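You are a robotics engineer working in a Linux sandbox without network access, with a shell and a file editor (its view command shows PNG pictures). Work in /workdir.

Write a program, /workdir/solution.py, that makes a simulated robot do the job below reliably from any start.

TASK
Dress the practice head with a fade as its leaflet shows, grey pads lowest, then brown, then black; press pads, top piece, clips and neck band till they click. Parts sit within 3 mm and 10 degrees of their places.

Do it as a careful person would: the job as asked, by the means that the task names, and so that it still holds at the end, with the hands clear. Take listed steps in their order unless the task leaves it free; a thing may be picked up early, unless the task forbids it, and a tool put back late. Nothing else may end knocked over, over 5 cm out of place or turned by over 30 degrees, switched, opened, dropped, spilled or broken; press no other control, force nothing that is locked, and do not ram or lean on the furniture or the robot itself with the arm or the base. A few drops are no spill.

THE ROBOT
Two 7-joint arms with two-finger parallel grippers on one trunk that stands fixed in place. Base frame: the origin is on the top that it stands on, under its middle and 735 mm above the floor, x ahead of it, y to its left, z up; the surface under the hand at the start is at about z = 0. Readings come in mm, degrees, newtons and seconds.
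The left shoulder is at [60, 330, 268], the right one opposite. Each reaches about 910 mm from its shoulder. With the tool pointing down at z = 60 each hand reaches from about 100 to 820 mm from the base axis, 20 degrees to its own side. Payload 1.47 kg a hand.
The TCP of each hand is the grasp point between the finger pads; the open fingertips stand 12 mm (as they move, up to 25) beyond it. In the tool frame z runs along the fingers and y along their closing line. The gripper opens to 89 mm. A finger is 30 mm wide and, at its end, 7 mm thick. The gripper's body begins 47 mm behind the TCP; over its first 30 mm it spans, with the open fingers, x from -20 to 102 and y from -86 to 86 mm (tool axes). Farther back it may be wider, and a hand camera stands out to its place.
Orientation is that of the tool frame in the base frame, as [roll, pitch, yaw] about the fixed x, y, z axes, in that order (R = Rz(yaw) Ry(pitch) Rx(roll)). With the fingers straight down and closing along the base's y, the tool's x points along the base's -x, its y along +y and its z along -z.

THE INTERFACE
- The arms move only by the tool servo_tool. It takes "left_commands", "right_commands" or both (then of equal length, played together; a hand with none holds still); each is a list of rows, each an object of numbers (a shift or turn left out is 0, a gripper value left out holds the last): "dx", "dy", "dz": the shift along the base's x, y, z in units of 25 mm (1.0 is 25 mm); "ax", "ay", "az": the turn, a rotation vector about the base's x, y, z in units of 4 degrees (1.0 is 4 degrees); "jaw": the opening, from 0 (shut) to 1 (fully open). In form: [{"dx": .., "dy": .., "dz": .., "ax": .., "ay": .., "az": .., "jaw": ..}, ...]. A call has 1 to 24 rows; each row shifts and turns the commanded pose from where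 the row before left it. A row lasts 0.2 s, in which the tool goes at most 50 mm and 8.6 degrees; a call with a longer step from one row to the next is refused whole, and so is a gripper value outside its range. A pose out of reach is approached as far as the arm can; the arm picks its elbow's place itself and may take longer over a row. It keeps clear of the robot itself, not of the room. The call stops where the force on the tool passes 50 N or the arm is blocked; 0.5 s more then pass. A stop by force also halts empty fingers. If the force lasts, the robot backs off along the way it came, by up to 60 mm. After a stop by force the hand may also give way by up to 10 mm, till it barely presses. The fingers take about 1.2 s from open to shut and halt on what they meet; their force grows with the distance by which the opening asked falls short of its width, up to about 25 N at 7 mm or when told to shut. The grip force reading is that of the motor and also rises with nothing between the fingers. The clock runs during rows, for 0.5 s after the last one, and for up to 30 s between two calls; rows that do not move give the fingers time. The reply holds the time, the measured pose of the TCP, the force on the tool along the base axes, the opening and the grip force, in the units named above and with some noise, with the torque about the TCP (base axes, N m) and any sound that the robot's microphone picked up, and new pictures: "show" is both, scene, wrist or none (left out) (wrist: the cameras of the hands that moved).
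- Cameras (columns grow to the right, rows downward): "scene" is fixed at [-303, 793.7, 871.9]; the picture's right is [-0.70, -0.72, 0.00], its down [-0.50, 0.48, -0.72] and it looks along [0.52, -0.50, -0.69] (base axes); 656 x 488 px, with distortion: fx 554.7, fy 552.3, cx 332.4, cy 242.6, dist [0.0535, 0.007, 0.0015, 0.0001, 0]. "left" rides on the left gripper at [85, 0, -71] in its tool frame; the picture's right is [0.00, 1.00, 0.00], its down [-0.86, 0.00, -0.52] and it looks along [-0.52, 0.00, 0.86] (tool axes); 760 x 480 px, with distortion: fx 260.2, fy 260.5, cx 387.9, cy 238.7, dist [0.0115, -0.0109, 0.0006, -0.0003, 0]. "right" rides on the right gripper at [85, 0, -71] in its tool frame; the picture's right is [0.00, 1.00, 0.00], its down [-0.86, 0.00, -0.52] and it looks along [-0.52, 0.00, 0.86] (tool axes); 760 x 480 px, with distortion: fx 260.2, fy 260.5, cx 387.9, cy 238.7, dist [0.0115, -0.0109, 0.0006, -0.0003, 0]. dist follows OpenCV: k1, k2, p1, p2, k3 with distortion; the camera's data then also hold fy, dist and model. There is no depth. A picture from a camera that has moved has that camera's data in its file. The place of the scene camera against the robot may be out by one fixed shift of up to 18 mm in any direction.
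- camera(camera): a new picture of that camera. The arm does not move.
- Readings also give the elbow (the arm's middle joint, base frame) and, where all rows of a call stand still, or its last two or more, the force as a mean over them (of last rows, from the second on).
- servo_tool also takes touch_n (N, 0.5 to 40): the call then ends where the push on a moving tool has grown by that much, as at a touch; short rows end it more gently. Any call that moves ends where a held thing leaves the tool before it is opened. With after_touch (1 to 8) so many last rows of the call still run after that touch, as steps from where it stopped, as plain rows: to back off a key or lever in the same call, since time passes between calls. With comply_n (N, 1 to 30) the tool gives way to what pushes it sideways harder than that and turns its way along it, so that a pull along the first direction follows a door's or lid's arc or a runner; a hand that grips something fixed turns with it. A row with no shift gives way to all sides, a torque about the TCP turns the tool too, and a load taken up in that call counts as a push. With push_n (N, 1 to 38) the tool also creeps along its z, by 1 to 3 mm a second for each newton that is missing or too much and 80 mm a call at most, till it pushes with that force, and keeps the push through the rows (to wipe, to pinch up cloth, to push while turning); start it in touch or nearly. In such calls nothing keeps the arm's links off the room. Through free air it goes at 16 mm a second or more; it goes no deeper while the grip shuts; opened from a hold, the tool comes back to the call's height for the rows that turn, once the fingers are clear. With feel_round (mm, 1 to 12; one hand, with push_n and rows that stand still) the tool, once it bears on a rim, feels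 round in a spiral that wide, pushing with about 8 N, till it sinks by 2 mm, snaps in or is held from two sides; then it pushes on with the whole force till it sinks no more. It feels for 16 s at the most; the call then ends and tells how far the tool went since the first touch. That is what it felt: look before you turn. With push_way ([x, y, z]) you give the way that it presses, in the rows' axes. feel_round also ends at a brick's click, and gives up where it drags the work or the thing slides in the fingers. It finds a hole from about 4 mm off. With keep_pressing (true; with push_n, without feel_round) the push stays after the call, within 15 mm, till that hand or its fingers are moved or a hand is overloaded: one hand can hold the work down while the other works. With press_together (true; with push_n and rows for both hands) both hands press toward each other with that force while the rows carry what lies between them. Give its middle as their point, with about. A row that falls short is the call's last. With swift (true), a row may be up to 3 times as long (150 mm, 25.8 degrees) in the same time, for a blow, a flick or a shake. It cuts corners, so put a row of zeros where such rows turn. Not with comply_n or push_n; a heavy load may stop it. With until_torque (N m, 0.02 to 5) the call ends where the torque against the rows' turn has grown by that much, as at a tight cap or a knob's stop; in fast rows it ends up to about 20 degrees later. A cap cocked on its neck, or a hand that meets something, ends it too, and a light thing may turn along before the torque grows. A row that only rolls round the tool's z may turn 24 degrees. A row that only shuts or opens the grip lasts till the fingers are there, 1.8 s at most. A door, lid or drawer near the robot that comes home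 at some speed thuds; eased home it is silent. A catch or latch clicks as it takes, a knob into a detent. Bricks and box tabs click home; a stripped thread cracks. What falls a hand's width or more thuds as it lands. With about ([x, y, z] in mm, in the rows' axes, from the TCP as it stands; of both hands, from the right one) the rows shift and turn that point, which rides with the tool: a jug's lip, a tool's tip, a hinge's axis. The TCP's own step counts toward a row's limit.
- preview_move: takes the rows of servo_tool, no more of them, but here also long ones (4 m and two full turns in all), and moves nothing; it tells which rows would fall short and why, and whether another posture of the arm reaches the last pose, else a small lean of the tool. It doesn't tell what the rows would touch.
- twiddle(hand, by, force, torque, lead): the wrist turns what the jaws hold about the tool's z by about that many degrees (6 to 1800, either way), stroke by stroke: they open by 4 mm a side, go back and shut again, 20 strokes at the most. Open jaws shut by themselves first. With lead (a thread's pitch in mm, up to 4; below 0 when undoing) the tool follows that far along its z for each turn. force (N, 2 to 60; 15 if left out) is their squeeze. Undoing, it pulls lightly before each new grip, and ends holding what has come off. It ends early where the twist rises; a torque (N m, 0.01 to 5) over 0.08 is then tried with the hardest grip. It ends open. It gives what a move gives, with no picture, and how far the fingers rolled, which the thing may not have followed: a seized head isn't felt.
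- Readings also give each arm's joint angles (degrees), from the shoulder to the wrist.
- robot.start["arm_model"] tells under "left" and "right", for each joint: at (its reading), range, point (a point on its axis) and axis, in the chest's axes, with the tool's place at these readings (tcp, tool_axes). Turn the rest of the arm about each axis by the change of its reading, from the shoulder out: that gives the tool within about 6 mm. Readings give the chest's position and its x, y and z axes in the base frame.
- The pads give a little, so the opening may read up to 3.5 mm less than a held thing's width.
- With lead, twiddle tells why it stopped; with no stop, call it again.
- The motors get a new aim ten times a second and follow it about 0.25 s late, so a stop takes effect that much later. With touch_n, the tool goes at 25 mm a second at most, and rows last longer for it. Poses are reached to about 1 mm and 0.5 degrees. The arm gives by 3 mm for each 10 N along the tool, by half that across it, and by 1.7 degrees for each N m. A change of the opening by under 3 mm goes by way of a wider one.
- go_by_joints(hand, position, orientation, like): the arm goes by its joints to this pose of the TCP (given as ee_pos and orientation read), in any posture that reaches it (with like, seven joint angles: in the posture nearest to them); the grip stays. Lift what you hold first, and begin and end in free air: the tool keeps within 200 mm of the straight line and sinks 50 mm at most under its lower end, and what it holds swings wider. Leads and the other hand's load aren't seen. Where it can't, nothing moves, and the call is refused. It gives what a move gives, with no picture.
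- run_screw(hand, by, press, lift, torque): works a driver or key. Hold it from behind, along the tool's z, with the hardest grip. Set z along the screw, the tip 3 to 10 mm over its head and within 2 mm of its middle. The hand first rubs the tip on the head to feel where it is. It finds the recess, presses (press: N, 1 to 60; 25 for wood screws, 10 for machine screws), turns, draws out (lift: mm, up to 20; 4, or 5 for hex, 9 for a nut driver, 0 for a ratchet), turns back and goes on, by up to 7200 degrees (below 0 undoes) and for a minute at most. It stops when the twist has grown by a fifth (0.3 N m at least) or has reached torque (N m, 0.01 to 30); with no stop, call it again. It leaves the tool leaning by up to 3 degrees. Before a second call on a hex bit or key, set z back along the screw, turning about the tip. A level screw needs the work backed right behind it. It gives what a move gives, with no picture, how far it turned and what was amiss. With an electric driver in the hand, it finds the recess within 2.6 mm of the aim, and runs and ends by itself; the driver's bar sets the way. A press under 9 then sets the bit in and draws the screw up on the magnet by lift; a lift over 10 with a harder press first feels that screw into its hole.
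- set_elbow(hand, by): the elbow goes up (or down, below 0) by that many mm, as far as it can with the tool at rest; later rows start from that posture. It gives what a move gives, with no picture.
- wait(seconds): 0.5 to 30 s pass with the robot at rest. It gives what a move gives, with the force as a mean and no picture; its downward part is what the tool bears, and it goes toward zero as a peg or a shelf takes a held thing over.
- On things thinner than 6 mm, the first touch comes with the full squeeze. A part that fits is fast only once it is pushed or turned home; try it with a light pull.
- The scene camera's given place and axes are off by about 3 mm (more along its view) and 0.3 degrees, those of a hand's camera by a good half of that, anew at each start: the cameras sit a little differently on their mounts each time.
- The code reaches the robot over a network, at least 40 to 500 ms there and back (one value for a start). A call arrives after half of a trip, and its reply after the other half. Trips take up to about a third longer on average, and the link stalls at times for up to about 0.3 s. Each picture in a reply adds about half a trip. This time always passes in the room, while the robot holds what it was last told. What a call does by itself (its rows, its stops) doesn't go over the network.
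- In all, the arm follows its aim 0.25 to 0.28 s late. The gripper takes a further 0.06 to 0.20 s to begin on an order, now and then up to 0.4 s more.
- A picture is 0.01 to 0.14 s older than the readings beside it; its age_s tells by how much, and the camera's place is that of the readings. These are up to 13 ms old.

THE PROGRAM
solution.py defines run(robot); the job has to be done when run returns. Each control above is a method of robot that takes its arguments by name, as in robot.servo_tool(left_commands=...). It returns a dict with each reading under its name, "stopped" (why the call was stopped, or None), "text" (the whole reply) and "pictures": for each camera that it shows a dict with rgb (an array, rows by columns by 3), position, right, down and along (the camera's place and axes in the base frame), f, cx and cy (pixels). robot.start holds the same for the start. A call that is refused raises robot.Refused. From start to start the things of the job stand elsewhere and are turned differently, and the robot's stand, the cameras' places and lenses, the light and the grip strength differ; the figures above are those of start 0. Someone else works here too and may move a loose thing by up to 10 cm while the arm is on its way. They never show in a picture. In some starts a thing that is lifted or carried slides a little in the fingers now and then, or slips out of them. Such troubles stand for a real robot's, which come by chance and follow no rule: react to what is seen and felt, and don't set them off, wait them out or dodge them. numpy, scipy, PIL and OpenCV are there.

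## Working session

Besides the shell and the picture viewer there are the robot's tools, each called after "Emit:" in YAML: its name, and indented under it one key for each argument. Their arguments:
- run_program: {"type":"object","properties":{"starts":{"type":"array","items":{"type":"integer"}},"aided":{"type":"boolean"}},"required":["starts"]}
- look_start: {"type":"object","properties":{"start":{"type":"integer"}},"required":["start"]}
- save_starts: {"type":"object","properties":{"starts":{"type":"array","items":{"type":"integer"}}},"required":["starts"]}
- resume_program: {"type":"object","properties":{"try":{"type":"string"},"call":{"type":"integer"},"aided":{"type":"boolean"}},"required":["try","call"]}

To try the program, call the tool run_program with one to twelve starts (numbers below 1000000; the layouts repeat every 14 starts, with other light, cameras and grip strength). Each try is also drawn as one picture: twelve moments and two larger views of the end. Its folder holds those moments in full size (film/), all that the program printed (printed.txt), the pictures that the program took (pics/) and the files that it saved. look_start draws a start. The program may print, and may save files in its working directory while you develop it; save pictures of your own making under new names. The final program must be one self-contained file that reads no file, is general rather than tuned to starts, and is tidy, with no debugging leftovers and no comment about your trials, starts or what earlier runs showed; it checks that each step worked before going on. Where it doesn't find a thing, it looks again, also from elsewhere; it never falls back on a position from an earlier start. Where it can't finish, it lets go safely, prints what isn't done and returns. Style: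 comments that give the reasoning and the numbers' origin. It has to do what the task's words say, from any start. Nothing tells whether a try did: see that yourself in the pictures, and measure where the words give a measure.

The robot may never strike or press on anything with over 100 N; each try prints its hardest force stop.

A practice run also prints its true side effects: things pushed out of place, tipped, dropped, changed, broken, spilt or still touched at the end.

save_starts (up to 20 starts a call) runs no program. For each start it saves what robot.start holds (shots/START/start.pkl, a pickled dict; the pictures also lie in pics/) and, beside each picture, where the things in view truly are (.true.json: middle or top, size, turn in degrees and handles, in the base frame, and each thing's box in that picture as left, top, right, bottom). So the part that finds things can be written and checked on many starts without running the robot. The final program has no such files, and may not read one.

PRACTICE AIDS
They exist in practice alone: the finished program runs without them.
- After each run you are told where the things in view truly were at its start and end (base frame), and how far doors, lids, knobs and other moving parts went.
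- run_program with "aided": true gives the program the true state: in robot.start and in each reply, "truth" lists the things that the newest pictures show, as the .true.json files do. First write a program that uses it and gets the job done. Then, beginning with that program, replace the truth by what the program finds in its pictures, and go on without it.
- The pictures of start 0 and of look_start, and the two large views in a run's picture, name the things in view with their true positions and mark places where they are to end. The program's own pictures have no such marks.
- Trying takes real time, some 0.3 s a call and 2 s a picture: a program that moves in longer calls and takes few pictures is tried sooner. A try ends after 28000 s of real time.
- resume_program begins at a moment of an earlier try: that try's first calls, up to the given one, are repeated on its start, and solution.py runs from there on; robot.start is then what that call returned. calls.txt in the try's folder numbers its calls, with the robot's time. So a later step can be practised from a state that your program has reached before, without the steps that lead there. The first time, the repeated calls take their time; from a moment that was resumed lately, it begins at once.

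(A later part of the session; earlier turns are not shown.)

```bash
cd /workdir && cp dev_solution.py solution.py && wc -l prog/* && cat prog/70_hand*
```

```text
   88 prog/10_geometry.py
   48 prog/20_shapes.py
  159 prog/25_parts.py
  110 prog/30_camera.py
   87 prog/35_fit.py
   85 prog/40_head.py
  111 prog/60_arm.py
  102 prog/65_room.py
  336 prog/70_hand.py
  204 prog/75_table.py
   67 prog/78_held.py
  120 prog/80_plan.py
  168 prog/85_handle.py
  289 prog/90_job.py
 1974 total


# -------------------------------------------------------------------------------------- moving

class Trouble(Exception):
    """A step didn't work; the job looks again and goes on from what it finds."""


class OutOfReach(Trouble):
    """No plan was found; the next one is made with less caution."""


class GiveUp(Exception):
    """The job can't be finished."""


# The robot stops by itself before a hand, its fingertips taken as 18 mm balls, enters these balls
# round its columns (sounded out with preview_move).
KEEP_OUT = np.array([(60, y, z, radius) for y in (-330, 330)
                     for z, radius in ((65, 78), (164, 68), (255, 69))], float)

Station = collections.namedtuple("Station", "joints merit")  # a merit of 0 leaves nothing to wish


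def tip_balls(gap):
    """Balls that cover the last 20 mm of the fingers."""
    tip, inner = tip_length(gap), gap / 2
    return np.array([(x, (inner + r) * side, tip - back, r) for side in (-1, 1)
                     for x, back, r in ((-5, 4, 4), (5, 4, 4), (-8, 15, 7), (8, 15, 7))])


def leg(a, b):
    """Postures every 2 degrees along the straight way between two."""
    return np.linspace(a, b, int(abs(b - a).max() / 2) + 2)


class Planner:
    """Chooses one arm's postures and ways."""

    MARGIN = 18.0  # kept on the way: it covers the balls' fit and the arm's lag
    OWN_MARGIN = 8.0  # by this much the robot's idea of its own size may differ from ours

    def __init__(self, start, name, room):
        self.name, self.room, self.arm = name, room, Arm(start, name)
        self.other = None
        self.hold = None  # what it holds
        self.joints = np.array(start[name + "_joint angles"]) * self.arm.sign
        self.gap = float(start[name + "_finger_gap"])
        # At rest the arm is folded and points outward, off the work.
        self.rest = np.array([115 * np.sign(self.arm.base[1, 3]), -20, 0, 115, 0, 85, 0.0])
        self.random = np.random.default_rng(0)
        self.own_margin = self.OWN_MARGIN
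        self.barred = []  # tool poses that have failed, so that something else is tried next

    def dare(self, daring):
        """Forget what has failed; if `daring`, leave it to the robot to keep clear of itself."""
        self.barred, self.own_margin = [], self.OWN_MARGIN * (-0.5 if daring else 1)

    def load(self):
        """Balls round the fingertips and what they hold, in the tool frame."""
        held = [self.hold.kind.balls_at(self.hold.pose)] if self.hold else []
        return np.concatenate([tip_balls(self.gap), *held])

    def clearance(self, joints, gap, load=(), ignore=None, other=None):
        """The least distance from anything, for each posture. `load` are more balls on the tool;
        `other` is the other arm's posture, its rest if left out."""
        fingers = [(0, side * gap / 2, tip_length(gap) - 10, 18) for side in (-1, 1)]
        on_tool = np.r_[hand_balls(gap), np.reshape(load, (-1, 4)), fingers]
        centres, radii = self.arm.balls(joints, on_tool)
        link = np.r_[BALL_LINK, np.full(len(on_tool) - 2, 7), 8, 8]
        theirs, their_radii = self.other.arm.balls(
            self.other.rest if other is None else other,
            np.r_[hand_balls(self.other.gap), self.other.load()])

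        def between(mine, places, sizes):
            a = centres[:, mine]
            square = ((a ** 2).sum(-1)[:, :, None] + (places ** 2).sum(-1)[:, None]
                      - 2 * a @ places.transpose(0, 2, 1))
            return (np.sqrt(abs(square)) - radii[mine, None] - sizes).min((1, 2))

        moving, upper = (2 <= link) & (link <= 7), (link == 2) | (link == 3)
        room = np.minimum(self.room.distance(centres[:, moving], ignore), centres[:, moving, 2])
        own = np.min([between(moving, theirs, their_radii) - 10,
                      between(link >= 4, KEEP_OUT[None, :, :3], KEEP_OUT[:, 3]),
                      between(link == 5, centres[:, link == 2], radii[link == 2]) - 7], 0)
        return np.min([(room - radii[moving]).min(1), own - self.own_margin,
                       between(link >= 6, centres[:, upper], radii[upper])], 0)

    def station(self, poses, gap, ignore=None, other=None):
        """The best posture at the last of these poses for working at the first, or None."""
        if any(np.less(apart(pose, bar), (15, 5)).all() for bar in self.barred for pose in poses):
            return None
        starts = self.arm.postures(poses[0])
        if len(starts):
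            starts = starts[self.clearance(starts, gap, (), ignore, other) > 0]
        if not len(starts):
            return None
        ways = self.arm.follow(starts[::1 + len(starts) // 60], poses)
        ways = ways[np.isfinite(ways).all((1, 2))]
        if not len(ways):
            return None
        clear = self.clearance(ways.reshape(-1, 7), gap, (), ignore, other).reshape(len(ways), -1)
        slack = self.arm.slack(ways).min(1)
        # A stretched elbow or wrist makes the joints race; a low elbow drifts into things.
        stretch = np.minimum(ways[..., 3] - 30, abs(ways[..., 5])).min(1)
        elbow = self.arm.frames(ways[:, 0])[:, 4, 2, 3]
        merit = (np.minimum(clear.min(1), 20) + 0.3 * np.minimum(clear[:, -1], 50)
                 + 0.4 * np.minimum(slack, 30) + 0.3 * np.minimum(stretch, 20) + elbow / 50 - 64)
        # A flipped wrist, or an arm wound round its column, is a long way from all other postures.
        wound = abs(ways[:, 0, 0] + ways[:, 0, 2])
        merit -= 10 * (ways[:, 0, 5] < 0) + np.maximum(wound - 130, 0) / 4
        merit[(clear.min(1) < 0) | (slack < 5)] = -np.inf
        best = np.argmax(merit - abs(ways[:, -1] - self.joints).max(1) / 40)
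        return Station(ways[best, -1], merit[best]) if np.isfinite(merit[best]) else None

    def passable(self, ends):
        """The test of whether postures may be passed on the way between these two."""
        load = self.load()

        def room_at(joints):
            space = self.clearance(joints, self.gap, load, other=self.other.joints)
            return space, self.hold and self.room.inside(self.arm.frames(joints)[:, 7, :3, 3])

        end_space, end_inside = room_at(ends)

        def free(joints):
            space, inside = room_at(joints)
            # The ends may be tighter than the margin, so it builds up away from them.
            wanted = end_space - 1 + abs(joints[:, None] - ends).max(-1) / 2
            clear = space >= np.minimum(wanted.min(1), self.MARGIN)
            # A part is carried well inside the table's edges, never over the floor.
            return clear & (inside > min(*(end_inside - 15), 140)) if self.hold else clear

        return free

    def route(self, goal):
        """Postures from here to the goal between which the joints can go straight, if any."""
        ends = np.array([self.joints, goal])
        free = self.passable(ends)

        def open_leg(a, b):
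            return free(leg(a, b)[::6]).all() and free(leg(a, b)).all()

        def shortened(first, *rest):
            far = max(i for i, stop in enumerate(rest) if i == 0 or open_leg(first, stop))
            return [rest[far]] + (shortened(*rest[far:]) if rest[far + 1:] else [])

        def grow(tree, stop):
            """Lead one of a tree's ways toward a stop. Gives that way if it gets there."""
            way = tree[0]
            if not open_leg(way[-1], stop):
                way = min(tree, key=lambda known: norm(known[-1] - stop))
                passed = leg(way[-1], stop)
                blocked = np.flatnonzero(~free(passed))
                if len(blocked):
                    if blocked[0] > 6:
                        tree.append(way + [passed[blocked[0] - 3]])
                    return None
            tree.append(way + [stop])
            return way

        if open_leg(*ends):
            return [goal]
        # Two trees of ways grow from the ends, the shortest detours first, till they meet.
        trees = [[[ends[0]]], [[ends[1]]]]
        for spread in (12, 25, 40, 60, 80, 80, 100, 100):
            stops = (ends[0] + self.random.random((3000, 1)) * (ends[1] - ends[0])
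                     + self.random.normal(0, spread, (3000, 7)))
            # With the tool pointing up or the elbow low, the robot may choose another posture.
            frames = self.arm.frames(stops)
            elbows, tools = frames[:, 4, 2, 3], frames[:, 7]
            plain = (tools[:, 2, 2] < -0.3) & (elbows > np.maximum(tools[:, 2, 3], 420))
            stops = np.r_[stops[plain & (self.arm.slack(stops) > 8)][:200], [self.rest]]
            stops = stops[free(stops)]
            for stop in sorted(stops, key=lambda joints: norm(joints - ends, axis=1).sum())[:50]:
                there, back = (grow(tree, stop) for tree in trees)
                if there and back:
                    return shortened(*there, stop, *back[::-1])
        print("  NO ROUTE", ends.round().tolist())  #DEV
        return []

    def direct(self, goal):
        """Whether go_by_joints may take the straight way there: it wants the tool within 200 mm
        of the straight line and 50 mm at most under its lower end."""
        tools = self.arm.frames(leg(self.joints, goal))[:, 7, :3, 3]
        bow = norm(tools - np.linspace(tools[0], tools[-1], len(tools)), axis=1).max()
        return bow < 170 and tools[[0, -1], 2].min() - tools[:, 2].min() < 35


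class Hand(Planner):
    """One arm with its gripper and camera."""

    def __init__(self, robot, name, room):
        super().__init__(robot.start, name, room)
        self.robot = robot
        self.skew = np.eye(4)  # how the camera truly sits
        self.head = None  # the head's pose as this hand measured it
        # The TCP's reading and the camera's place differ by a steady millimetre; everything is
        # measured with the camera, so its frame is used.
        tool = View(robot.start["pictures"][name]).tool
        self.bias = tool[:3, 3] - robot.start[name + "_ee_pos"]
        self.read(robot.start)
        self.aim = self.pose  # the pose last commanded
        self.stopped, self.text = None, ""

    def read(self, reply):
        place, angles, joints, self.force, self.gap = (
            np.float64(reply[f"{self.name}_{what}"])
            for what in ("ee_pos", "orientation", "joint angles", "ft_force", "finger_gap"))
        self.pose = shift(*(place + self.bias))
        self.pose[:3, :3] = Rotation.from_euler("xyz", angles, degrees=True).as_matrix()
        self.joints = joints * self.arm.sign
        self.time = reply.get("time")  #DEV

    def note(self, reply):
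        self.stopped, self.text = reply.get("stopped"), reply.get("text", "")
        self.read(reply)
        self.other.read(reply)
        self.room.listen(reply)

    def servo(self, rows, **options):
        self.note(self.robot.servo_tool(**{self.name + "_commands": rows}, **options))

    def move(self, *stages, gap=None, hold=0, **options):
        """Straight lines through stages of (pose, mm per row). True if it got to the end."""
        rows, aims = [], [self.aim]
        for pose, pace in stages:
            first = aims[-1]
            way = pose[:3, 3] - first[:3, 3]
            twist = six_of(pose @ inverse(first))[3:]
            count = int(max(1, np.ceil(norm(way) / pace), np.ceil(norm(twist) / 6)))
            row = dict(zip(("dx", "dy", "dz", "ax", "ay", "az"),
                           (np.r_[way / 25, twist / 4] / count).tolist()))
            rows += [row if gap is None else {**row, "jaw": gap / OPEN}] * count
            aims.append(pose)
        rows += [{"dx": 0.0}] * hold
        for first in range(0, len(rows), 24):
            self.servo(rows[first:first + 24], **options)
            if "out of reach" in self.text:
                self.barred.append(aims[-1])
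            if self.stopped or "out of reach" in self.text:
                self.aim = self.pose
                if "row's line" in self.text:  # after a touch the aim stays on the line
                    way = way / norm(way)
                    self.aim = shift(*way * (way @ (self.pose - aims[-1])[:3, 3])) @ aims[-1]
                return False
        self.aim = aims[-1]
        return True

    def grip(self, gap):
        self.servo([{"jaw": float(np.clip(gap / OPEN, 0, 1))}])

    def close_on(self, grasp):
        """Shut the fingers. True if they halt at the grasp's width, give or take their padding."""
        self.grip(0)
        if abs(self.gap - grasp.width) > 2: print("  gap", self.gap, grasp.width)  #DEV
        return abs(self.gap - grasp.width) < 4 + abs(grasp.askew) / 2

    def let_go(self, gap):
        self.grip(gap)
        self.hold = None

    def check_hold(self):
        """The fingers shut fully once their part has slipped out."""
        if self.hold and (self.gap < 3 or "left the tool" in self.text):
            kind, self.hold = self.hold.kind, None
            self.room.fallen[kind.name] = self.pose[:3, 3]
            print("  lost at", self.pose[:3, 3], self.gap, "t", self.time)  #DEV
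            raise Trouble(f"the {kind.title} slipped out of the fingers")

    def back_off(self, *stages):
        """A move into free air, taken up again if it is stopped."""
        if not self.move(*stages):
            self.move(stages[-1])

    def feel_round(self, way):
        """Press gently and circle till the part finds its seat."""
        self.servo([{"dx": 0.0}] * 3, push_n=12, feel_round=5, push_way=way.tolist())
        self.aim = self.pose

    def travel(self, goal, alone=True):
        """Go to a posture by a free way. With `alone`, the other arm makes room first."""
        if alone:
            self.other.park()
        pose = self.arm.frames(goal)[0, 7]
        for _ in range(4):
            stops = self.route(goal)
            for stop in stops:
                if not self.go(stop):
                    break
            if max(apart(self.aim, pose)) < 1:
                return
            if not stops:
                break
        self.barred.append(pose)
        raise Trouble(f"the {self.name} arm found no way")

    def go(self, goal, halvings=3):
        """One leg by the joints, in halves if it is too long for one call. False if it is refused
        or ends with the elbow elsewhere: the way on has to be planned anew then."""
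        if self.direct(goal):
            pose = self.arm.frames(goal)[0, 7]
            angles = Rotation.from_matrix(pose[:3, :3]).as_euler("xyz", degrees=True)
            try:
                self.note(self.robot.go_by_joints(
                    hand=self.name, position=(pose[:3, 3] - self.bias).tolist(),
                    orientation=angles.tolist(), like=(goal * self.arm.sign).tolist()))
            except self.robot.Refused:
                pass
            else:
                self.aim = self.pose if self.stopped else pose
                self.check_hold()
                if self.stopped:
                    raise Trouble(f"the {self.name} arm stopped: {self.stopped}")
                elbows = self.arm.frames([self.joints, goal])[:, 4, :3, 3]
                if norm(elbows[0] - elbows[1]) > 25: print("POSTURE", self.joints, goal)  #DEV
                return norm(elbows[0] - elbows[1]) < 25
        return (halvings > 0 and self.go((self.joints + goal) / 2, halvings - 1)
                and self.go(goal, halvings - 1))

    def park(self):
        if apart(self.pose, self.arm.frames(self.rest)[0, 7])[0] > 20:
            self.travel(self.rest, alone=False)

    def look(self):
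        reply = self.robot.camera(camera=self.name)
        self.room.listen(reply)
        return self.view_of(reply)

    def view_of(self, reply):
        """This hand's picture in a reply, with balls round what it may show of the arms."""
        own, other = (hand.arm.balls(hand.joints, hand_balls(hand.gap)) for hand in (self, self.other))
        arms = np.r_[np.c_[own[0][0], own[1]][:np.sum(BALL_LINK < 6)], np.c_[other[0][0], other[1]]]
        view = View(reply["pictures"][self.name], self.skew, self.gap, arms)  #DEV
        return self.robot.keep(self, view, reply)  #DEV
        return View(reply["pictures"][self.name], self.skew, self.gap, arms)
```

```bash
cd /workdir && cat prog/80_plan* prog/85_handle*
```

```text
# ------------------------------------------------------------------------------ choosing grasps

LIFT = 90.0  # from a part on the table back to where the approach to it begins
STAND_OFF = 60.0  # likewise from its place on the head


def line_of(pose, way, length):
    """Poses along a straight line from a pose."""
    return [shift(*np.multiply(way, d)) @ pose for d in np.linspace(0, length, 5)]


def gaze(target, distance, yaw, pitch):
    """The tool pose whose camera looks at a target; at a pitch of 31 it looks straight down."""
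    axes = turn("z", yaw) @ turn("y", pitch) @ DOWN
    return shift(*(target - carry(axes @ MOUNT, [0, 0, distance]))) @ axes


def table_station(hand, part, tool, grasp):
    """Where the arm stands to take or put down a part with this tool pose, as Planner.station."""
    poses = line_of(tool, -tool[:3, 2], LIFT)

    def space(balls, passed):
        centres = np.array([carry(pose, balls[:, :3]) for pose in passed])
        return (hand.room.distance(centres, part) - balls[:, 3]).min()

    if space(hand_balls(grasp.opening), poses) < 0:
        return None
    spare = min(space(tip_balls(grasp.opening), poses),
                space(part.kind.balls_at(inverse(tool) @ part.pose), poses[1:]))
    found = hand.station(poses, grasp.opening, part) if spare > -2 else None
    return found and Station(found.joints, found.merit + 2 * min(spare - 5, 0))


def head_station(hand, seat, held, gap):
    """Where the arm stands to press on a part that lies at `held` in the tool frame."""
    seat = hand.head @ seat
    return hand.station(line_of(seat @ inverse(held), seat[:3, 2], STAND_OFF), gap + 8, "head")


Way = collections.namedtuple("Way", "merit hand grasp")
Pick = collections.namedtuple("Pick", "merit hand grasp part pose joints")


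def mountings(hands, kind, seat):
    """The ways in which a part can be pressed on, the best first."""
    stations = ((hand, grasp, head_station(hand, seat, inverse(grasp.tool), grasp.width))
                for hand in hands if hand.head is not None for grasp in kind.grasps if grasp.mounts)
    return sorted((Way(station.merit - grasp.cost, hand, grasp)
                   for hand, grasp, station in stations if station), key=lambda way: -way.merit)


def best_pick(ways, parts, least=-np.inf):
    """The best way to take one of these parts, or None."""
    best = None
    for merit, hand, grasp in sorted(ways, key=lambda way: -way.merit):
        for part in parts:
            # A part that this hand has already measured is preferred, so the choice settles.
            bound = merit - 8 * (part.measured_by is not hand)
            for end in (0, 180) if part.kind.symmetric else (0,):
                pose = part.pose @ turn("z", end) @ grasp.squaring
                station = bound > least and table_station(hand, part, pose @ grasp.tool, grasp)
                if station and bound + station.merit > least:
                    least = bound + station.merit
                    best = Pick(least, hand, grasp, part, pose, station.joints)
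    return best


def any_pick(hands, parts):
    """The best way to get one of these parts off its place by whatever grasp, or None."""
    for choice in (lambda kind: kind.grasps, Kind.makeshifts):
        picks = [best_pick([Way(-grasp.cost, hand, grasp) for grasp in choice(part.kind)
                            for hand in hands], [part]) for part in parts]
        if any(picks):
            return max(filter(None, picks), key=lambda pick: pick.merit)
    return None


def meeting(giver, kind, held):
    """How the other hand can take a part that lies at `held` in this one: its grasp, and the
    postures of both arms. They meet between their columns, above the head and the leaflet."""
    def fingers_apart(grasp):
        mine, theirs = tip_balls(giver.gap), tip_balls(grasp.width)
        gaps = norm(mine[:, None, :3] - carry(held @ grasp.tool, theirs[:, :3]), axis=-1)
        return (gaps - mine[:, 3:] - theirs[:, 3]).min() > 1

    # The deepest grasps come last in a kind's list.
    ways = [grasp for grasp in kind.grasps if grasp.lean == 0 and fingers_apart(grasp)][-2:]
    across, best = -90 * np.sign(giver.arm.base[1, 3]), (-np.inf, None)
    for grasp, x, yaw, roll in itertools.product(ways, (340, 420), (-25, 0, 25), range(15, 360, 45)):
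        # Both hands point down by the same angle.
        dip = 90 - np.degrees(np.arccos(np.clip((held @ grasp.tool)[2, 2], -1, 1))) / 2
        tool = shift(x, 0, 350) @ turn("z", across + yaw) @ turn("y", 90 + dip) @ turn("z", roll)
        giving = giver.station(line_of(tool, -tool[:3, 2], STAND_OFF)[::-1], giver.gap + 20)
        if giving and giving.merit > best[0]:
            tool = tool @ held @ grasp.tool
            taking = giver.other.station(line_of(tool, -tool[:3, 2], LIFT), grasp.opening,
                                         other=giving.joints)
            if taking and giving.merit + taking.merit > best[0]:
                best = (giving.merit + taking.merit, (grasp, giving.joints, taking.joints))
    if not best[1]:
        raise Trouble(f"the hands can't meet to turn the {kind.title} over")
    print("  meeting", round(best[0]), best[1][0].width, best[1][1:])  #DEV
    return best[1]


def free_spots(room, kind):
    """Places on the table where a part can be put down, the best first."""
    spots = Grid((140, -600), (580, 800), 20).at(15).reshape(-1, 3)
    space = np.min([room.distance(spots) - norm((kind.high - kind.low)[:2]) / 2 - 10,
                    room.distance(spots + [0, 0, 130]) - 90,  # for the gripper's body
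                    norm(abs(spots[:, :2]) - [60, 330], axis=1) - 180,  # off the arms' own feet
                    room.inside(spots) - 90], 0)
    # Spots between the arms come first, as both can reach them.
    merit = np.where(space > 0, np.minimum(space, 50) - abs(spots[:, 1]) / 15, -np.inf)
    while np.isfinite(merit.max()):
        spot = spots[merit.argmax()]
        merit[norm(spots - spot, axis=1) < 70] = -np.inf
        yield spot


# ------------------------------------------------------------------------------ handling a part

def pick_up(pick, wary):
    """Take a part from the table, unless it has been moved since it was measured."""
    hand, grasp, part = pick.hand, pick.grasp, pick.part
    tool = pick.pose @ grasp.tool
    hand.grip(min(hand.gap, grasp.opening))
    hand.travel(pick.joints)
    try:
        hand.move((tool @ shift(z=-50), 20), gap=grasp.opening, hold=2)
        if not Sight(hand.look(), hand.room).confirms(part, wary):
            raise Trouble(f"the {part.kind.title} is no longer where it was")
        hand.move((tool @ shift(z=-6), 5), (tool, 2), touch_n=6)
        if apart(hand.aim, tool)[0] > 2 or not hand.close_on(grasp):
            hand.barred.append(tool)
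            print("  short", apart(hand.aim, tool)[0], "gap", hand.gap)  #DEV
            raise Trouble(f"the fingers didn't get hold of the {part.kind.title}")
        # The closing fingers have brought the part into their middle and square to them.
        off = nudge(six_of(inverse(hand.pose) @ tool) * [1, 0, 1, 0, 1, 0])
        hand.hold = Hold(part.kind, grasp, off @ inverse(grasp.tool), hand.look())
        hand.room.parts.remove(part)
    except Trouble:
        part.measured_by = None
        hand.grip(grasp.opening)
        raise
    finally:
        hand.back_off((tool @ shift(z=-LIFT), 15))
    hand.check_hold()


def put_down(hand, part, joints):
    """Set the held part on the table, so that it lies as `part` does."""
    hold = hand.hold
    hand.travel(joints)
    hold.update(hand.look())
    tool = part.pose @ inverse(hold.pose)
    try:
        hand.move((tool @ shift(z=-LIFT), 20), (tool @ shift(z=-60), 20))
        hand.check_hold()
        hand.move((tool @ shift(z=-6), 5), (tool @ shift(z=2), 1.5), touch_n=3)
        hand.check_hold()
        hand.room.parts.append(part)  # whatever it touched, the place is taken now
        # If it touches early at a second place too, it is the part itself that hangs low.
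        if apart(hand.pose, tool)[0] > 8 and not hold.touched_early:
            hold.touched_early, part.trust = True, 0.0
            raise Trouble(f"the {hold.kind.title} touched something above the table")
        hand.let_go(hold.grasp.opening)
    finally:
        hand.back_off((tool @ shift(z=-LIFT), 15))


def turn_over(giver):
    """Pass a part that was picked up overturned to the other hand, which takes it by its top."""
    taker, hold, kind = giver.other, giver.hold, giver.hold.kind.upright
    grasp, giving, taking = meeting(giver, kind, hold.pose @ hold.kind.turned)
    giver.travel(giving)
    taker.grip(grasp.opening)
    taker.travel(taking, alone=False)
    giver.check_hold()
    hold.update(giver.look())
    tool = giver.pose @ hold.pose @ hold.kind.turned @ grasp.tool
    taker.move((tool @ shift(z=-45), 15))
    taker.move((tool @ shift(z=-6), 5), (tool, 2), touch_n=4)
    if apart(taker.aim, tool)[0] > 3 or not taker.close_on(grasp):
        taker.grip(grasp.opening)
        taker.back_off((tool @ shift(z=-LIFT), 15))
        raise Trouble(f"the other hand didn't get hold of the {kind.title}")
    giver.let_go(giver.gap + 20)
    giver.back_off((giver.aim @ shift(z=-STAND_OFF), 10))
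    taker.hold = Hold(kind, grasp, inverse(grasp.tool), taker.look())


def push_to(hand, goal, normal, limit):
    """Move slowly toward a pose till something snaps or resists with `limit` newtons, and ease
    off. Gives how far short of the pose the hand is."""
    idle, fast = hand.force, hand.room.fast

    def short():
        return (hand.pose - goal)[:3, 3] @ normal

    hand.move((goal, 1.2), touch_n=4)
    for _ in range(12):  # the arm gives 3 mm for 10 N, so each step adds about 4 N
        print(f"    push {short():.1f} {((hand.force - idle) @ normal):.1f}N fast {hand.room.fast}", six_of(inverse(goal) @ hand.pose)[:2], (hand.force - idle) @ goal[:3, :2])  #DEV
        if hand.room.fast > fast or (hand.force - idle) @ normal > limit or short() < 0.8:
            break
        hand.move((shift(*-1.2 * normal) @ hand.aim, 2), hold=2)
    if (hand.force - idle) @ normal > 5:
        hand.move((shift(*-normal) @ hand.pose, 2))
    return short()


# How far from the skull's middle the fingertips must stay beside a pad: at the skin, or at the
# top of the row below. A finger that opens while it bears on that row would tear it off.
SHOULDERS = {"grey": SKULL_RADIUS, "brown": 100.0, "black": 103.7}


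def lowest_height(hold):
    """How high above its place a held part is when the fingers may go no farther."""
    width = hold.grasp.width
    tips = box(np.linspace(-15, 15, 7), (-width / 2, width / 2), [tip_length(width)])
    radii = norm(carry(shift(z=SKULL_RADIUS) @ inverse(hold.pose), tips), axis=1)
    height = SHOULDERS.get(hold.kind.name, 0) - radii.min()
    return height if height > 0.5 else -3.0


def set_on(hand, seat):
    """Put the held part on its stud, push it as far as the fingers may go and let go. If it
    doesn't find its stud, it stays in the hand."""
    hold, normal, fast = hand.hold, seat[:3, 2], hand.room.fast

    def over(height):
        return seat @ shift(z=height) @ inverse(hold.pose)

    def entered():
        height = (inverse(seat) @ hand.pose @ hold.pose)[2, 3]
        return hand.room.fast > fast or height < max(lowest_height(hold), 3) + 1.5

    # A stud touches its socket's rim 6 mm before it is home; a clip's teeth are 13 mm long.
    near = 22 if hold.kind.name in TUFTS else 12
    try:
        hand.move((over(STAND_OFF), 15), (over(40), 15))
        hand.check_hold()
        if not hand.move((over(near + 4), 5), (over(near), 2), hold=1, touch_n=10):
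            hand.check_hold()
            raise Trouble(f"the {hold.kind.title} met something on its way to its place")
        hold.update(hand.look())
        hand.move((over(near), 2), hold=2)
        # The socket's chamfer leads the stud in with some 5 N; more means it stands on the rim.
        push_to(hand, over(lowest_height(hold)), normal, 10)
        if not entered():
            hand.check_hold()
            hand.feel_round(-normal)
            st(hand, seat, "feel")  #DEV
        if not entered():
            raise Trouble(f"the {hold.kind.title} didn't find its place")
        st(hand, seat, "release")  #DEV
        hand.let_go(hold.grasp.width + 9)
    except Trouble:
        hand.back_off((shift(*15 * normal) @ hand.pose, 5), (over(STAND_OFF), 15))
        raise


def press_home(hand, kind, seat, grasp):
    """Press on a part with the fingertips, the hand turned as for this grasp. Gives how far above
    its place the part then is: far below zero if it isn't there."""
    gap = 33 if kind.name == "top" else 4  # the top piece is pressed by its two tufts
    tool = seat @ Grasp(gap, shift(z=kind.high[2]), grasp.yaw, grasp.lean).tool
    normal = seat[:3, 2]
    hand.back_off((shift(*10 * normal) @ hand.aim, 5), (shift(*14 * normal) @ tool, 6))
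    hand.grip(gap)
    height = push_to(hand, shift(*-6 * normal) @ tool, normal, 18) - 6
    hand.back_off((shift(*14 * normal) @ tool, 5))
    print("   home", round(height, 1))  #DEV
    return height


def take_back(hand, hold, seat):
    """Grasp a part that lies loose on its place again, if it is still there."""
    tool = seat @ shift(z=max(lowest_height(hold), 0) + 1) @ inverse(hold.pose)
    hand.grip(hold.grasp.opening)
    hand.move((shift(*20 * seat[:3, 2]) @ tool, 5), (tool, 2), touch_n=3)
    if hand.close_on(hold.grasp):
        hand.hold = hold
    else:
        hand.room.fallen[hold.kind.name] = seat[:3, 3]
        hand.grip(hold.grasp.opening)
```

```bash
cd /workdir && cat prog/90_job* src/drop.py
```

```text
# ------------------------------------------------------------------------------------- the job

class Step:
    """A kind of part and its place in the head's frame."""

    def __init__(self, name, seat):
        self.kind, self.seat = KINDS[name], seat


# The leaflet's steps in their order. A row is filled from one side to the other, so that no pad
# has to go in between two others.
STEPS = [*(Step(colour, on_skull(row, column)) for colour, row in ROWS.items() for column in COLUMNS),
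         Step("top", STUD_FRAMES[-1]),
         *(Step(colour, STUD_FRAMES[-1] @ tuft) for colour, tuft in TUFTS.items()),
         Step("band", NECK)]


class Job:
    """Does one action at a time, each chosen from what is then known of the room."""

    def __init__(self, robot):
        self.robot, self.room = robot, Room()
        self.hands = left, right = [Hand(robot, name, self.room) for name in HANDS]
        left.other, right.other = right, left
        self.done = []
        self.ways = {}  # for each step, how its part can be pressed on
        self.setbacks = 0  # since the last part went on

    @property
    def to_do(self):
        return [step for step in STEPS if step not in self.done]

    def dare(self, daring):
        for hand in self.hands:
            hand.dare(daring)

    def look_at(self, hands, target, distance, yaw=180):
        """Look at a place with the first of these hands that can, from as straight above as its
        surroundings allow and with the hand turned as near to `yaw` as it can be."""
        corners = target + box((-22, 22), (-22, 22), [5])
        swings = (0, 45, -45, 90, -90, 135, -135, 180)
        for hand, pitch, swing in itertools.product(hands, (22, 0, -15), swings):
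            pose = gaze(target, distance, yaw + swing, pitch)
            lines = np.linspace(corners, (pose @ MOUNT)[:3, 3], 30)[3:]
            columns = norm(lines[5:, :, None, :2] - KEEP_OUT[:, :2], axis=-1) - 60
            in_sight = self.room.fixed_distance(lines).min() > 8 and columns.min() > 0
            station = in_sight and hand.station([pose], OPEN)
            if station and station.merit > -25:
                hand.travel(station.joints)
                hand.grip(OPEN)  # open fingers hide least
                return hand.look()
        return None

    def nearest(self, place):
        return sorted(self.hands, key=lambda hand: norm(hand.arm.base[:3, 3] - place))

    def survey(self):
        """Find the head, the leaflet and the loose parts, and learn how the cameras sit."""
        views = [hand.view_of(self.robot.start) for hand in self.hands]
        lookouts = list(box([350], (-400, 400, -150, 150), [LEAFLET_FACE[2] + 15]))
        while (head := spot_head(views)) is None:
            if not lookouts:
                raise GiveUp("the head isn't to be seen")
            place = lookouts.pop()
            views += filter(None, [self.look_at(self.nearest(place), place, 200)])
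        self.room.head, self.room.leaflet = head, spot_leaflet(views, head)
        for hand in self.nearest(head[:3, 3]):
            views += self.calibrate(hand)
        self.room.leaflet = spot_leaflet(views, self.room.head)
        for view in views:
            self.take_in(view)
        print("head", six_of(self.room.head), "leaflet", six_of(self.room.leaflet), "parts", len(self.room.parts))  #DEV

    def calibrate(self, hand):
        """Let a hand measure the studs from all round; one that can't will only pass parts on to
        the other. Gives the views."""
        target, views = carry(self.room.head, [0, 0, 205]), []
        way = hand.arm.base[:3, 3] - target
        for yaws in ((-100, -20, 30, 110), (140, 60, 0, -60)):
            for yaw, pitch in zip(yaws + np.degrees(np.arctan2(way[1], way[0])), (0, 31, -5, 0)):
                station = hand.station([gaze(target, 260, yaw, pitch)], hand.gap)
                if station:
                    hand.travel(station.joints)
                    views.append(hand.look())
            if len(views) >= 3:
                head, skew, share = measure_head(views, self.room.head)
                print(hand.name, len(views), six_of(head), six_of(skew), round(share, 2))  #DEV
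                if share > 0.5:
                    self.room.head, hand.head, hand.skew = head, head, skew
                    break
        return views

    def take_in(self, view):
        """Bring the list of loose parts up to date with a picture. Gives those newly entered."""
        sight, entered = Sight(view, self.room), []
        wanted = {step.kind for step in self.to_do}
        parts = [part for part in self.room.parts
                 if part.kind.upright in wanted and sight.shows(part)]
        for new in sight.parts():
            rivals = [old for old in parts
                      if min(old.distance(new.place), new.distance(old.place)) < 5]
            if new.kind.upright in wanted and all(new.trust > old.trust and not old.measured_by
                                                  for old in rivals):
                parts = [old for old in parts if old not in rivals] + [new]
                entered.append(new)
        self.room.parts = parts
        return [part for part in entered if part in parts]

    def candidates(self, kind):
        """The loose parts of a kind: no more of them than are still to be put on."""
        parts = [part for part in self.room.parts if part.kind.upright is kind]
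        parts.sort(key=lambda part: -part.trust)
        return parts[:sum(step.kind is kind for step in self.to_do)]

    def measure(self, pick):
        """Find a part's exact pose from nearby, with the hand that is to take it."""
        hand, sought = pick.hand, pick.part
        # After each setback the look comes from another side.
        yaw = heading(pick.pose @ pick.grasp.tool) + 180 + 70 * self.setbacks
        view = self.look_at([hand], sought.place, 200, yaw)
        if view is None:
            hand.travel(pick.joints)
            view = hand.look()
        self.room.parts.remove(sought)
        for part in self.take_in(view):
            if part.kind.name == sought.kind.name and norm(part.place - sought.place) < 60:
                print("  seen", part.place, "%.0f ov %.2f fit %.2f lead %.2f" % (heading(part.pose), part.overlap, part.fit, part.lead), "moved %.0f %.0f" % apart(part.pose, sought.pose), dev_error(view, part), view.tag)  #DEV
                if part.overlap > 0.6 and part.lead > 0.05:
                    part.measured_by = hand
                    return
        raise Trouble(f"the {sought.kind.title} didn't show clearly where it was expected")

    def search(self, kind):
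        """Look over the table, stretch by stretch, till a part of this kind shows."""
        places = carry(self.room.head, box((-230, -10, 210), range(-440, 560, 190), [10]))
        first = self.room.fallen.get(kind.name, self.room.head[:3, 3])
        for place in sorted(places, key=lambda place: norm(place - first)):
            view = self.look_at(self.nearest(place), place, 330, 180 + 70 * self.setbacks)
            if view:
                self.take_in(view)
            if self.candidates(kind):
                return
        raise Trouble(f"no {kind.title} is to be seen")

    def set_aside(self, hand, ways=()):
        """Put the held part on the table, if possible so that one of `ways` can take it up."""
        hold, best = hand.hold, (-np.inf,)
        top = ways[0].merit if ways else 0
        for spot in itertools.islice(free_spots(self.room, hold.kind), 16):
            for yaw in range(0, 360, 45):
                part = Part(hold.kind, hold.kind.lying_at(spot, yaw), trust=1.0)
                station = table_station(hand, part, part.pose @ inverse(hold.pose), hold.grasp)
                if station and station.merit > best[0]:
                    again = best_pick(ways, [part], top - 100)
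                    merit = station.merit + (again.merit - top if again else -100 * bool(ways))
                    if merit > best[0]:
                        best = (merit, part, station.joints)
            if best[0] > -25:
                break
        if len(best) == 1:
            raise OutOfReach(f"there is no room to put down the {hold.kind.title}")
        print("  aside", best[0].round(), six_of(best[1].pose))  #DEV
        put_down(hand, *best[1:])

    def carry_to(self, hand, step):
        """Bring the held part in front of its place."""
        for _ in range(3):
            planned = hand.hold.pose
            station = head_station(hand, step.seat, planned, hand.gap)
            if not station:
                break
            hand.travel(station.joints)
            hand.hold.update(hand.look())
            if max(apart(planned, hand.hold.pose)) < 4:  # else the station may no longer do
                return
        raise Trouble(f"the {step.kind.title} has slid too far in the fingers")

    def mount(self, hand, step):
        """Press the held part on; it counts as done only if it snaps."""
        self.carry_to(hand, step)
        hold, seat, away, snaps = hand.hold, hand.head @ step.seat, hand.aim, self.room.snaps
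        set_on(hand, seat)
        if self.room.fast <= len(self.done):
            press_home(hand, step.kind, seat, hold.grasp)
        if self.room.snaps == snaps:
            take_back(hand, hold, seat)
        else:
            self.done.append(step)
            self.setbacks = 0
            self.dare(False)
        hand.back_off((shift(*15 * seat[:3, 2]) @ hand.aim, 5), (away, 15))
        if step not in self.done:
            raise Trouble(f"the {step.kind.title} didn't snap")

    def secure(self):
        """A part has popped loose: press all again, from the newest outward, till it snaps back
        or is found missing."""
        newest = self.done[-1].seat
        for step in sorted(self.done, key=lambda step: apart(step.seat, newest)[0]):
            _, hand, grasp = self.ways[step][0]
            hand.grip(grasp.width)
            hand.travel(head_station(hand, step.seat, inverse(grasp.tool), grasp.width).joints)
            away, seat = hand.aim, hand.head @ step.seat
            if press_home(hand, step.kind, seat, grasp) < -4 and self.room.fast < len(self.done):
                self.done.remove(step)
                self.room.fallen[step.kind.name] = seat[:3, 3]
            hand.back_off((away, 15))
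            if self.room.fast >= len(self.done):
                return
        print("A part popped, and none snapped when all were pressed again: one may be loose.")
        self.room.fast = len(self.done)

    def advance(self, step):
        """Take the next action toward getting a step done."""
        kind = step.kind
        if self.setbacks or step not in self.ways:
            self.ways[step] = mountings(self.hands, kind, step.seat)
        if not self.ways[step]:
            raise OutOfReach(f"no hand reaches the place of the {kind.title}")
        for hand in self.hands:
            if hand.hold:
                self.set_aside(hand, self.ways[step] if hand.hold.kind is kind else ())
        if not self.candidates(kind):
            self.search(kind)
        parts = self.candidates(kind)
        # A part that no hand can both take and press on is first moved to a better place.
        direct = best_pick(self.ways[step], [part for part in parts if part.kind is kind])
        pick = direct or any_pick(self.hands, parts)
        if not pick:
            self.room.parts.remove(parts[-1])
            raise OutOfReach(f"no hand can get at the {kind.title}")
        print(kname(pick.part.kind), pick.hand.name, "direct" if direct else "RELAY", "w", pick.grasp.width, "lean", pick.grasp.lean, "cost", round(pick.grasp.cost), "merit %.0f" % pick.merit, pick.part.place, "t", pick.hand.time, "call", self.robot.n)  #DEV
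        if pick.part.measured_by is not pick.hand:
            self.measure(pick)
            return
        pick_up(pick, wary=self.setbacks < 2)
        if direct:
            self.mount(pick.hand, step)
        elif pick.part.kind is not kind:
            turn_over(pick.hand)

    def dress(self):
        """A part takes two actions, and two more each time it has to be moved or turned over."""
        for _ in range(12 * len(STEPS)):
            self.room.fast = min(max(self.room.fast, 0), len(self.done))
            try:
                if self.room.fast < len(self.done) and not any(hand.hold for hand in self.hands):
                    self.secure()
                elif self.to_do:
                    self.advance(self.to_do[0])
                else:
                    return
            except Trouble as trouble:
                print(f"Setback: {trouble}.")
                self.setbacks += 1
                if isinstance(trouble, OutOfReach):
                    self.dare(True)
                if self.setbacks > 6: raise GiveUp("dev")  #DEV
                if self.setbacks > 14:
                    break
        raise GiveUp("too many setbacks")

    def finish(self):
        """Put down whatever is still held and take the hands away."""
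        for hand in sorted(self.hands, key=lambda hand: not hand.hold):
            try:
                if hand.hold:
                    self.set_aside(hand)
                hand.park()
            except (Trouble, GiveUp) as trouble:
                print(f"The {hand.name} hand stays where it is: {trouble}.")


def run(robot):
    robot = Recorder(robot)  #DEV
    job = Job(robot)
    robot.job = job  #DEV
    try:
        job.survey()
        job.dress()
    except (Trouble, GiveUp) as trouble:
        print(f"Stopping: {trouble}.")
    job.finish()
    if job.to_do:
        print("Not put on:", ", ".join(step.kind.title for step in job.to_do) + ".")
    else:
        print("The head is dressed.")

RNG=np.random.default_rng(); DROPS=collections.Counter()
_go=Hand.go
def go(self,goal,halvings=3):
    if self.hold and halvings==3 and not self.other.hold and DROPS[len(self.robot.job.done)]<1 and RNG.random()<PDROP:
        DROPS[len(self.robot.job.done)]+=1
        _go(self,self.joints+(goal-self.joints)*RNG.uniform(.1,1),2)
        print('The test drops the',self.hold.kind.title,'at',self.pose[:3,3].round(),'tilt %.0f'%np.degrees(np.arccos((self.pose@self.hold.pose)[2,2])))
        self.grip(self.gap+12); self.grip(0); self.check_hold()
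    return _go(self,goal,halvings)
Hand.go=go
PDROP=.4
```

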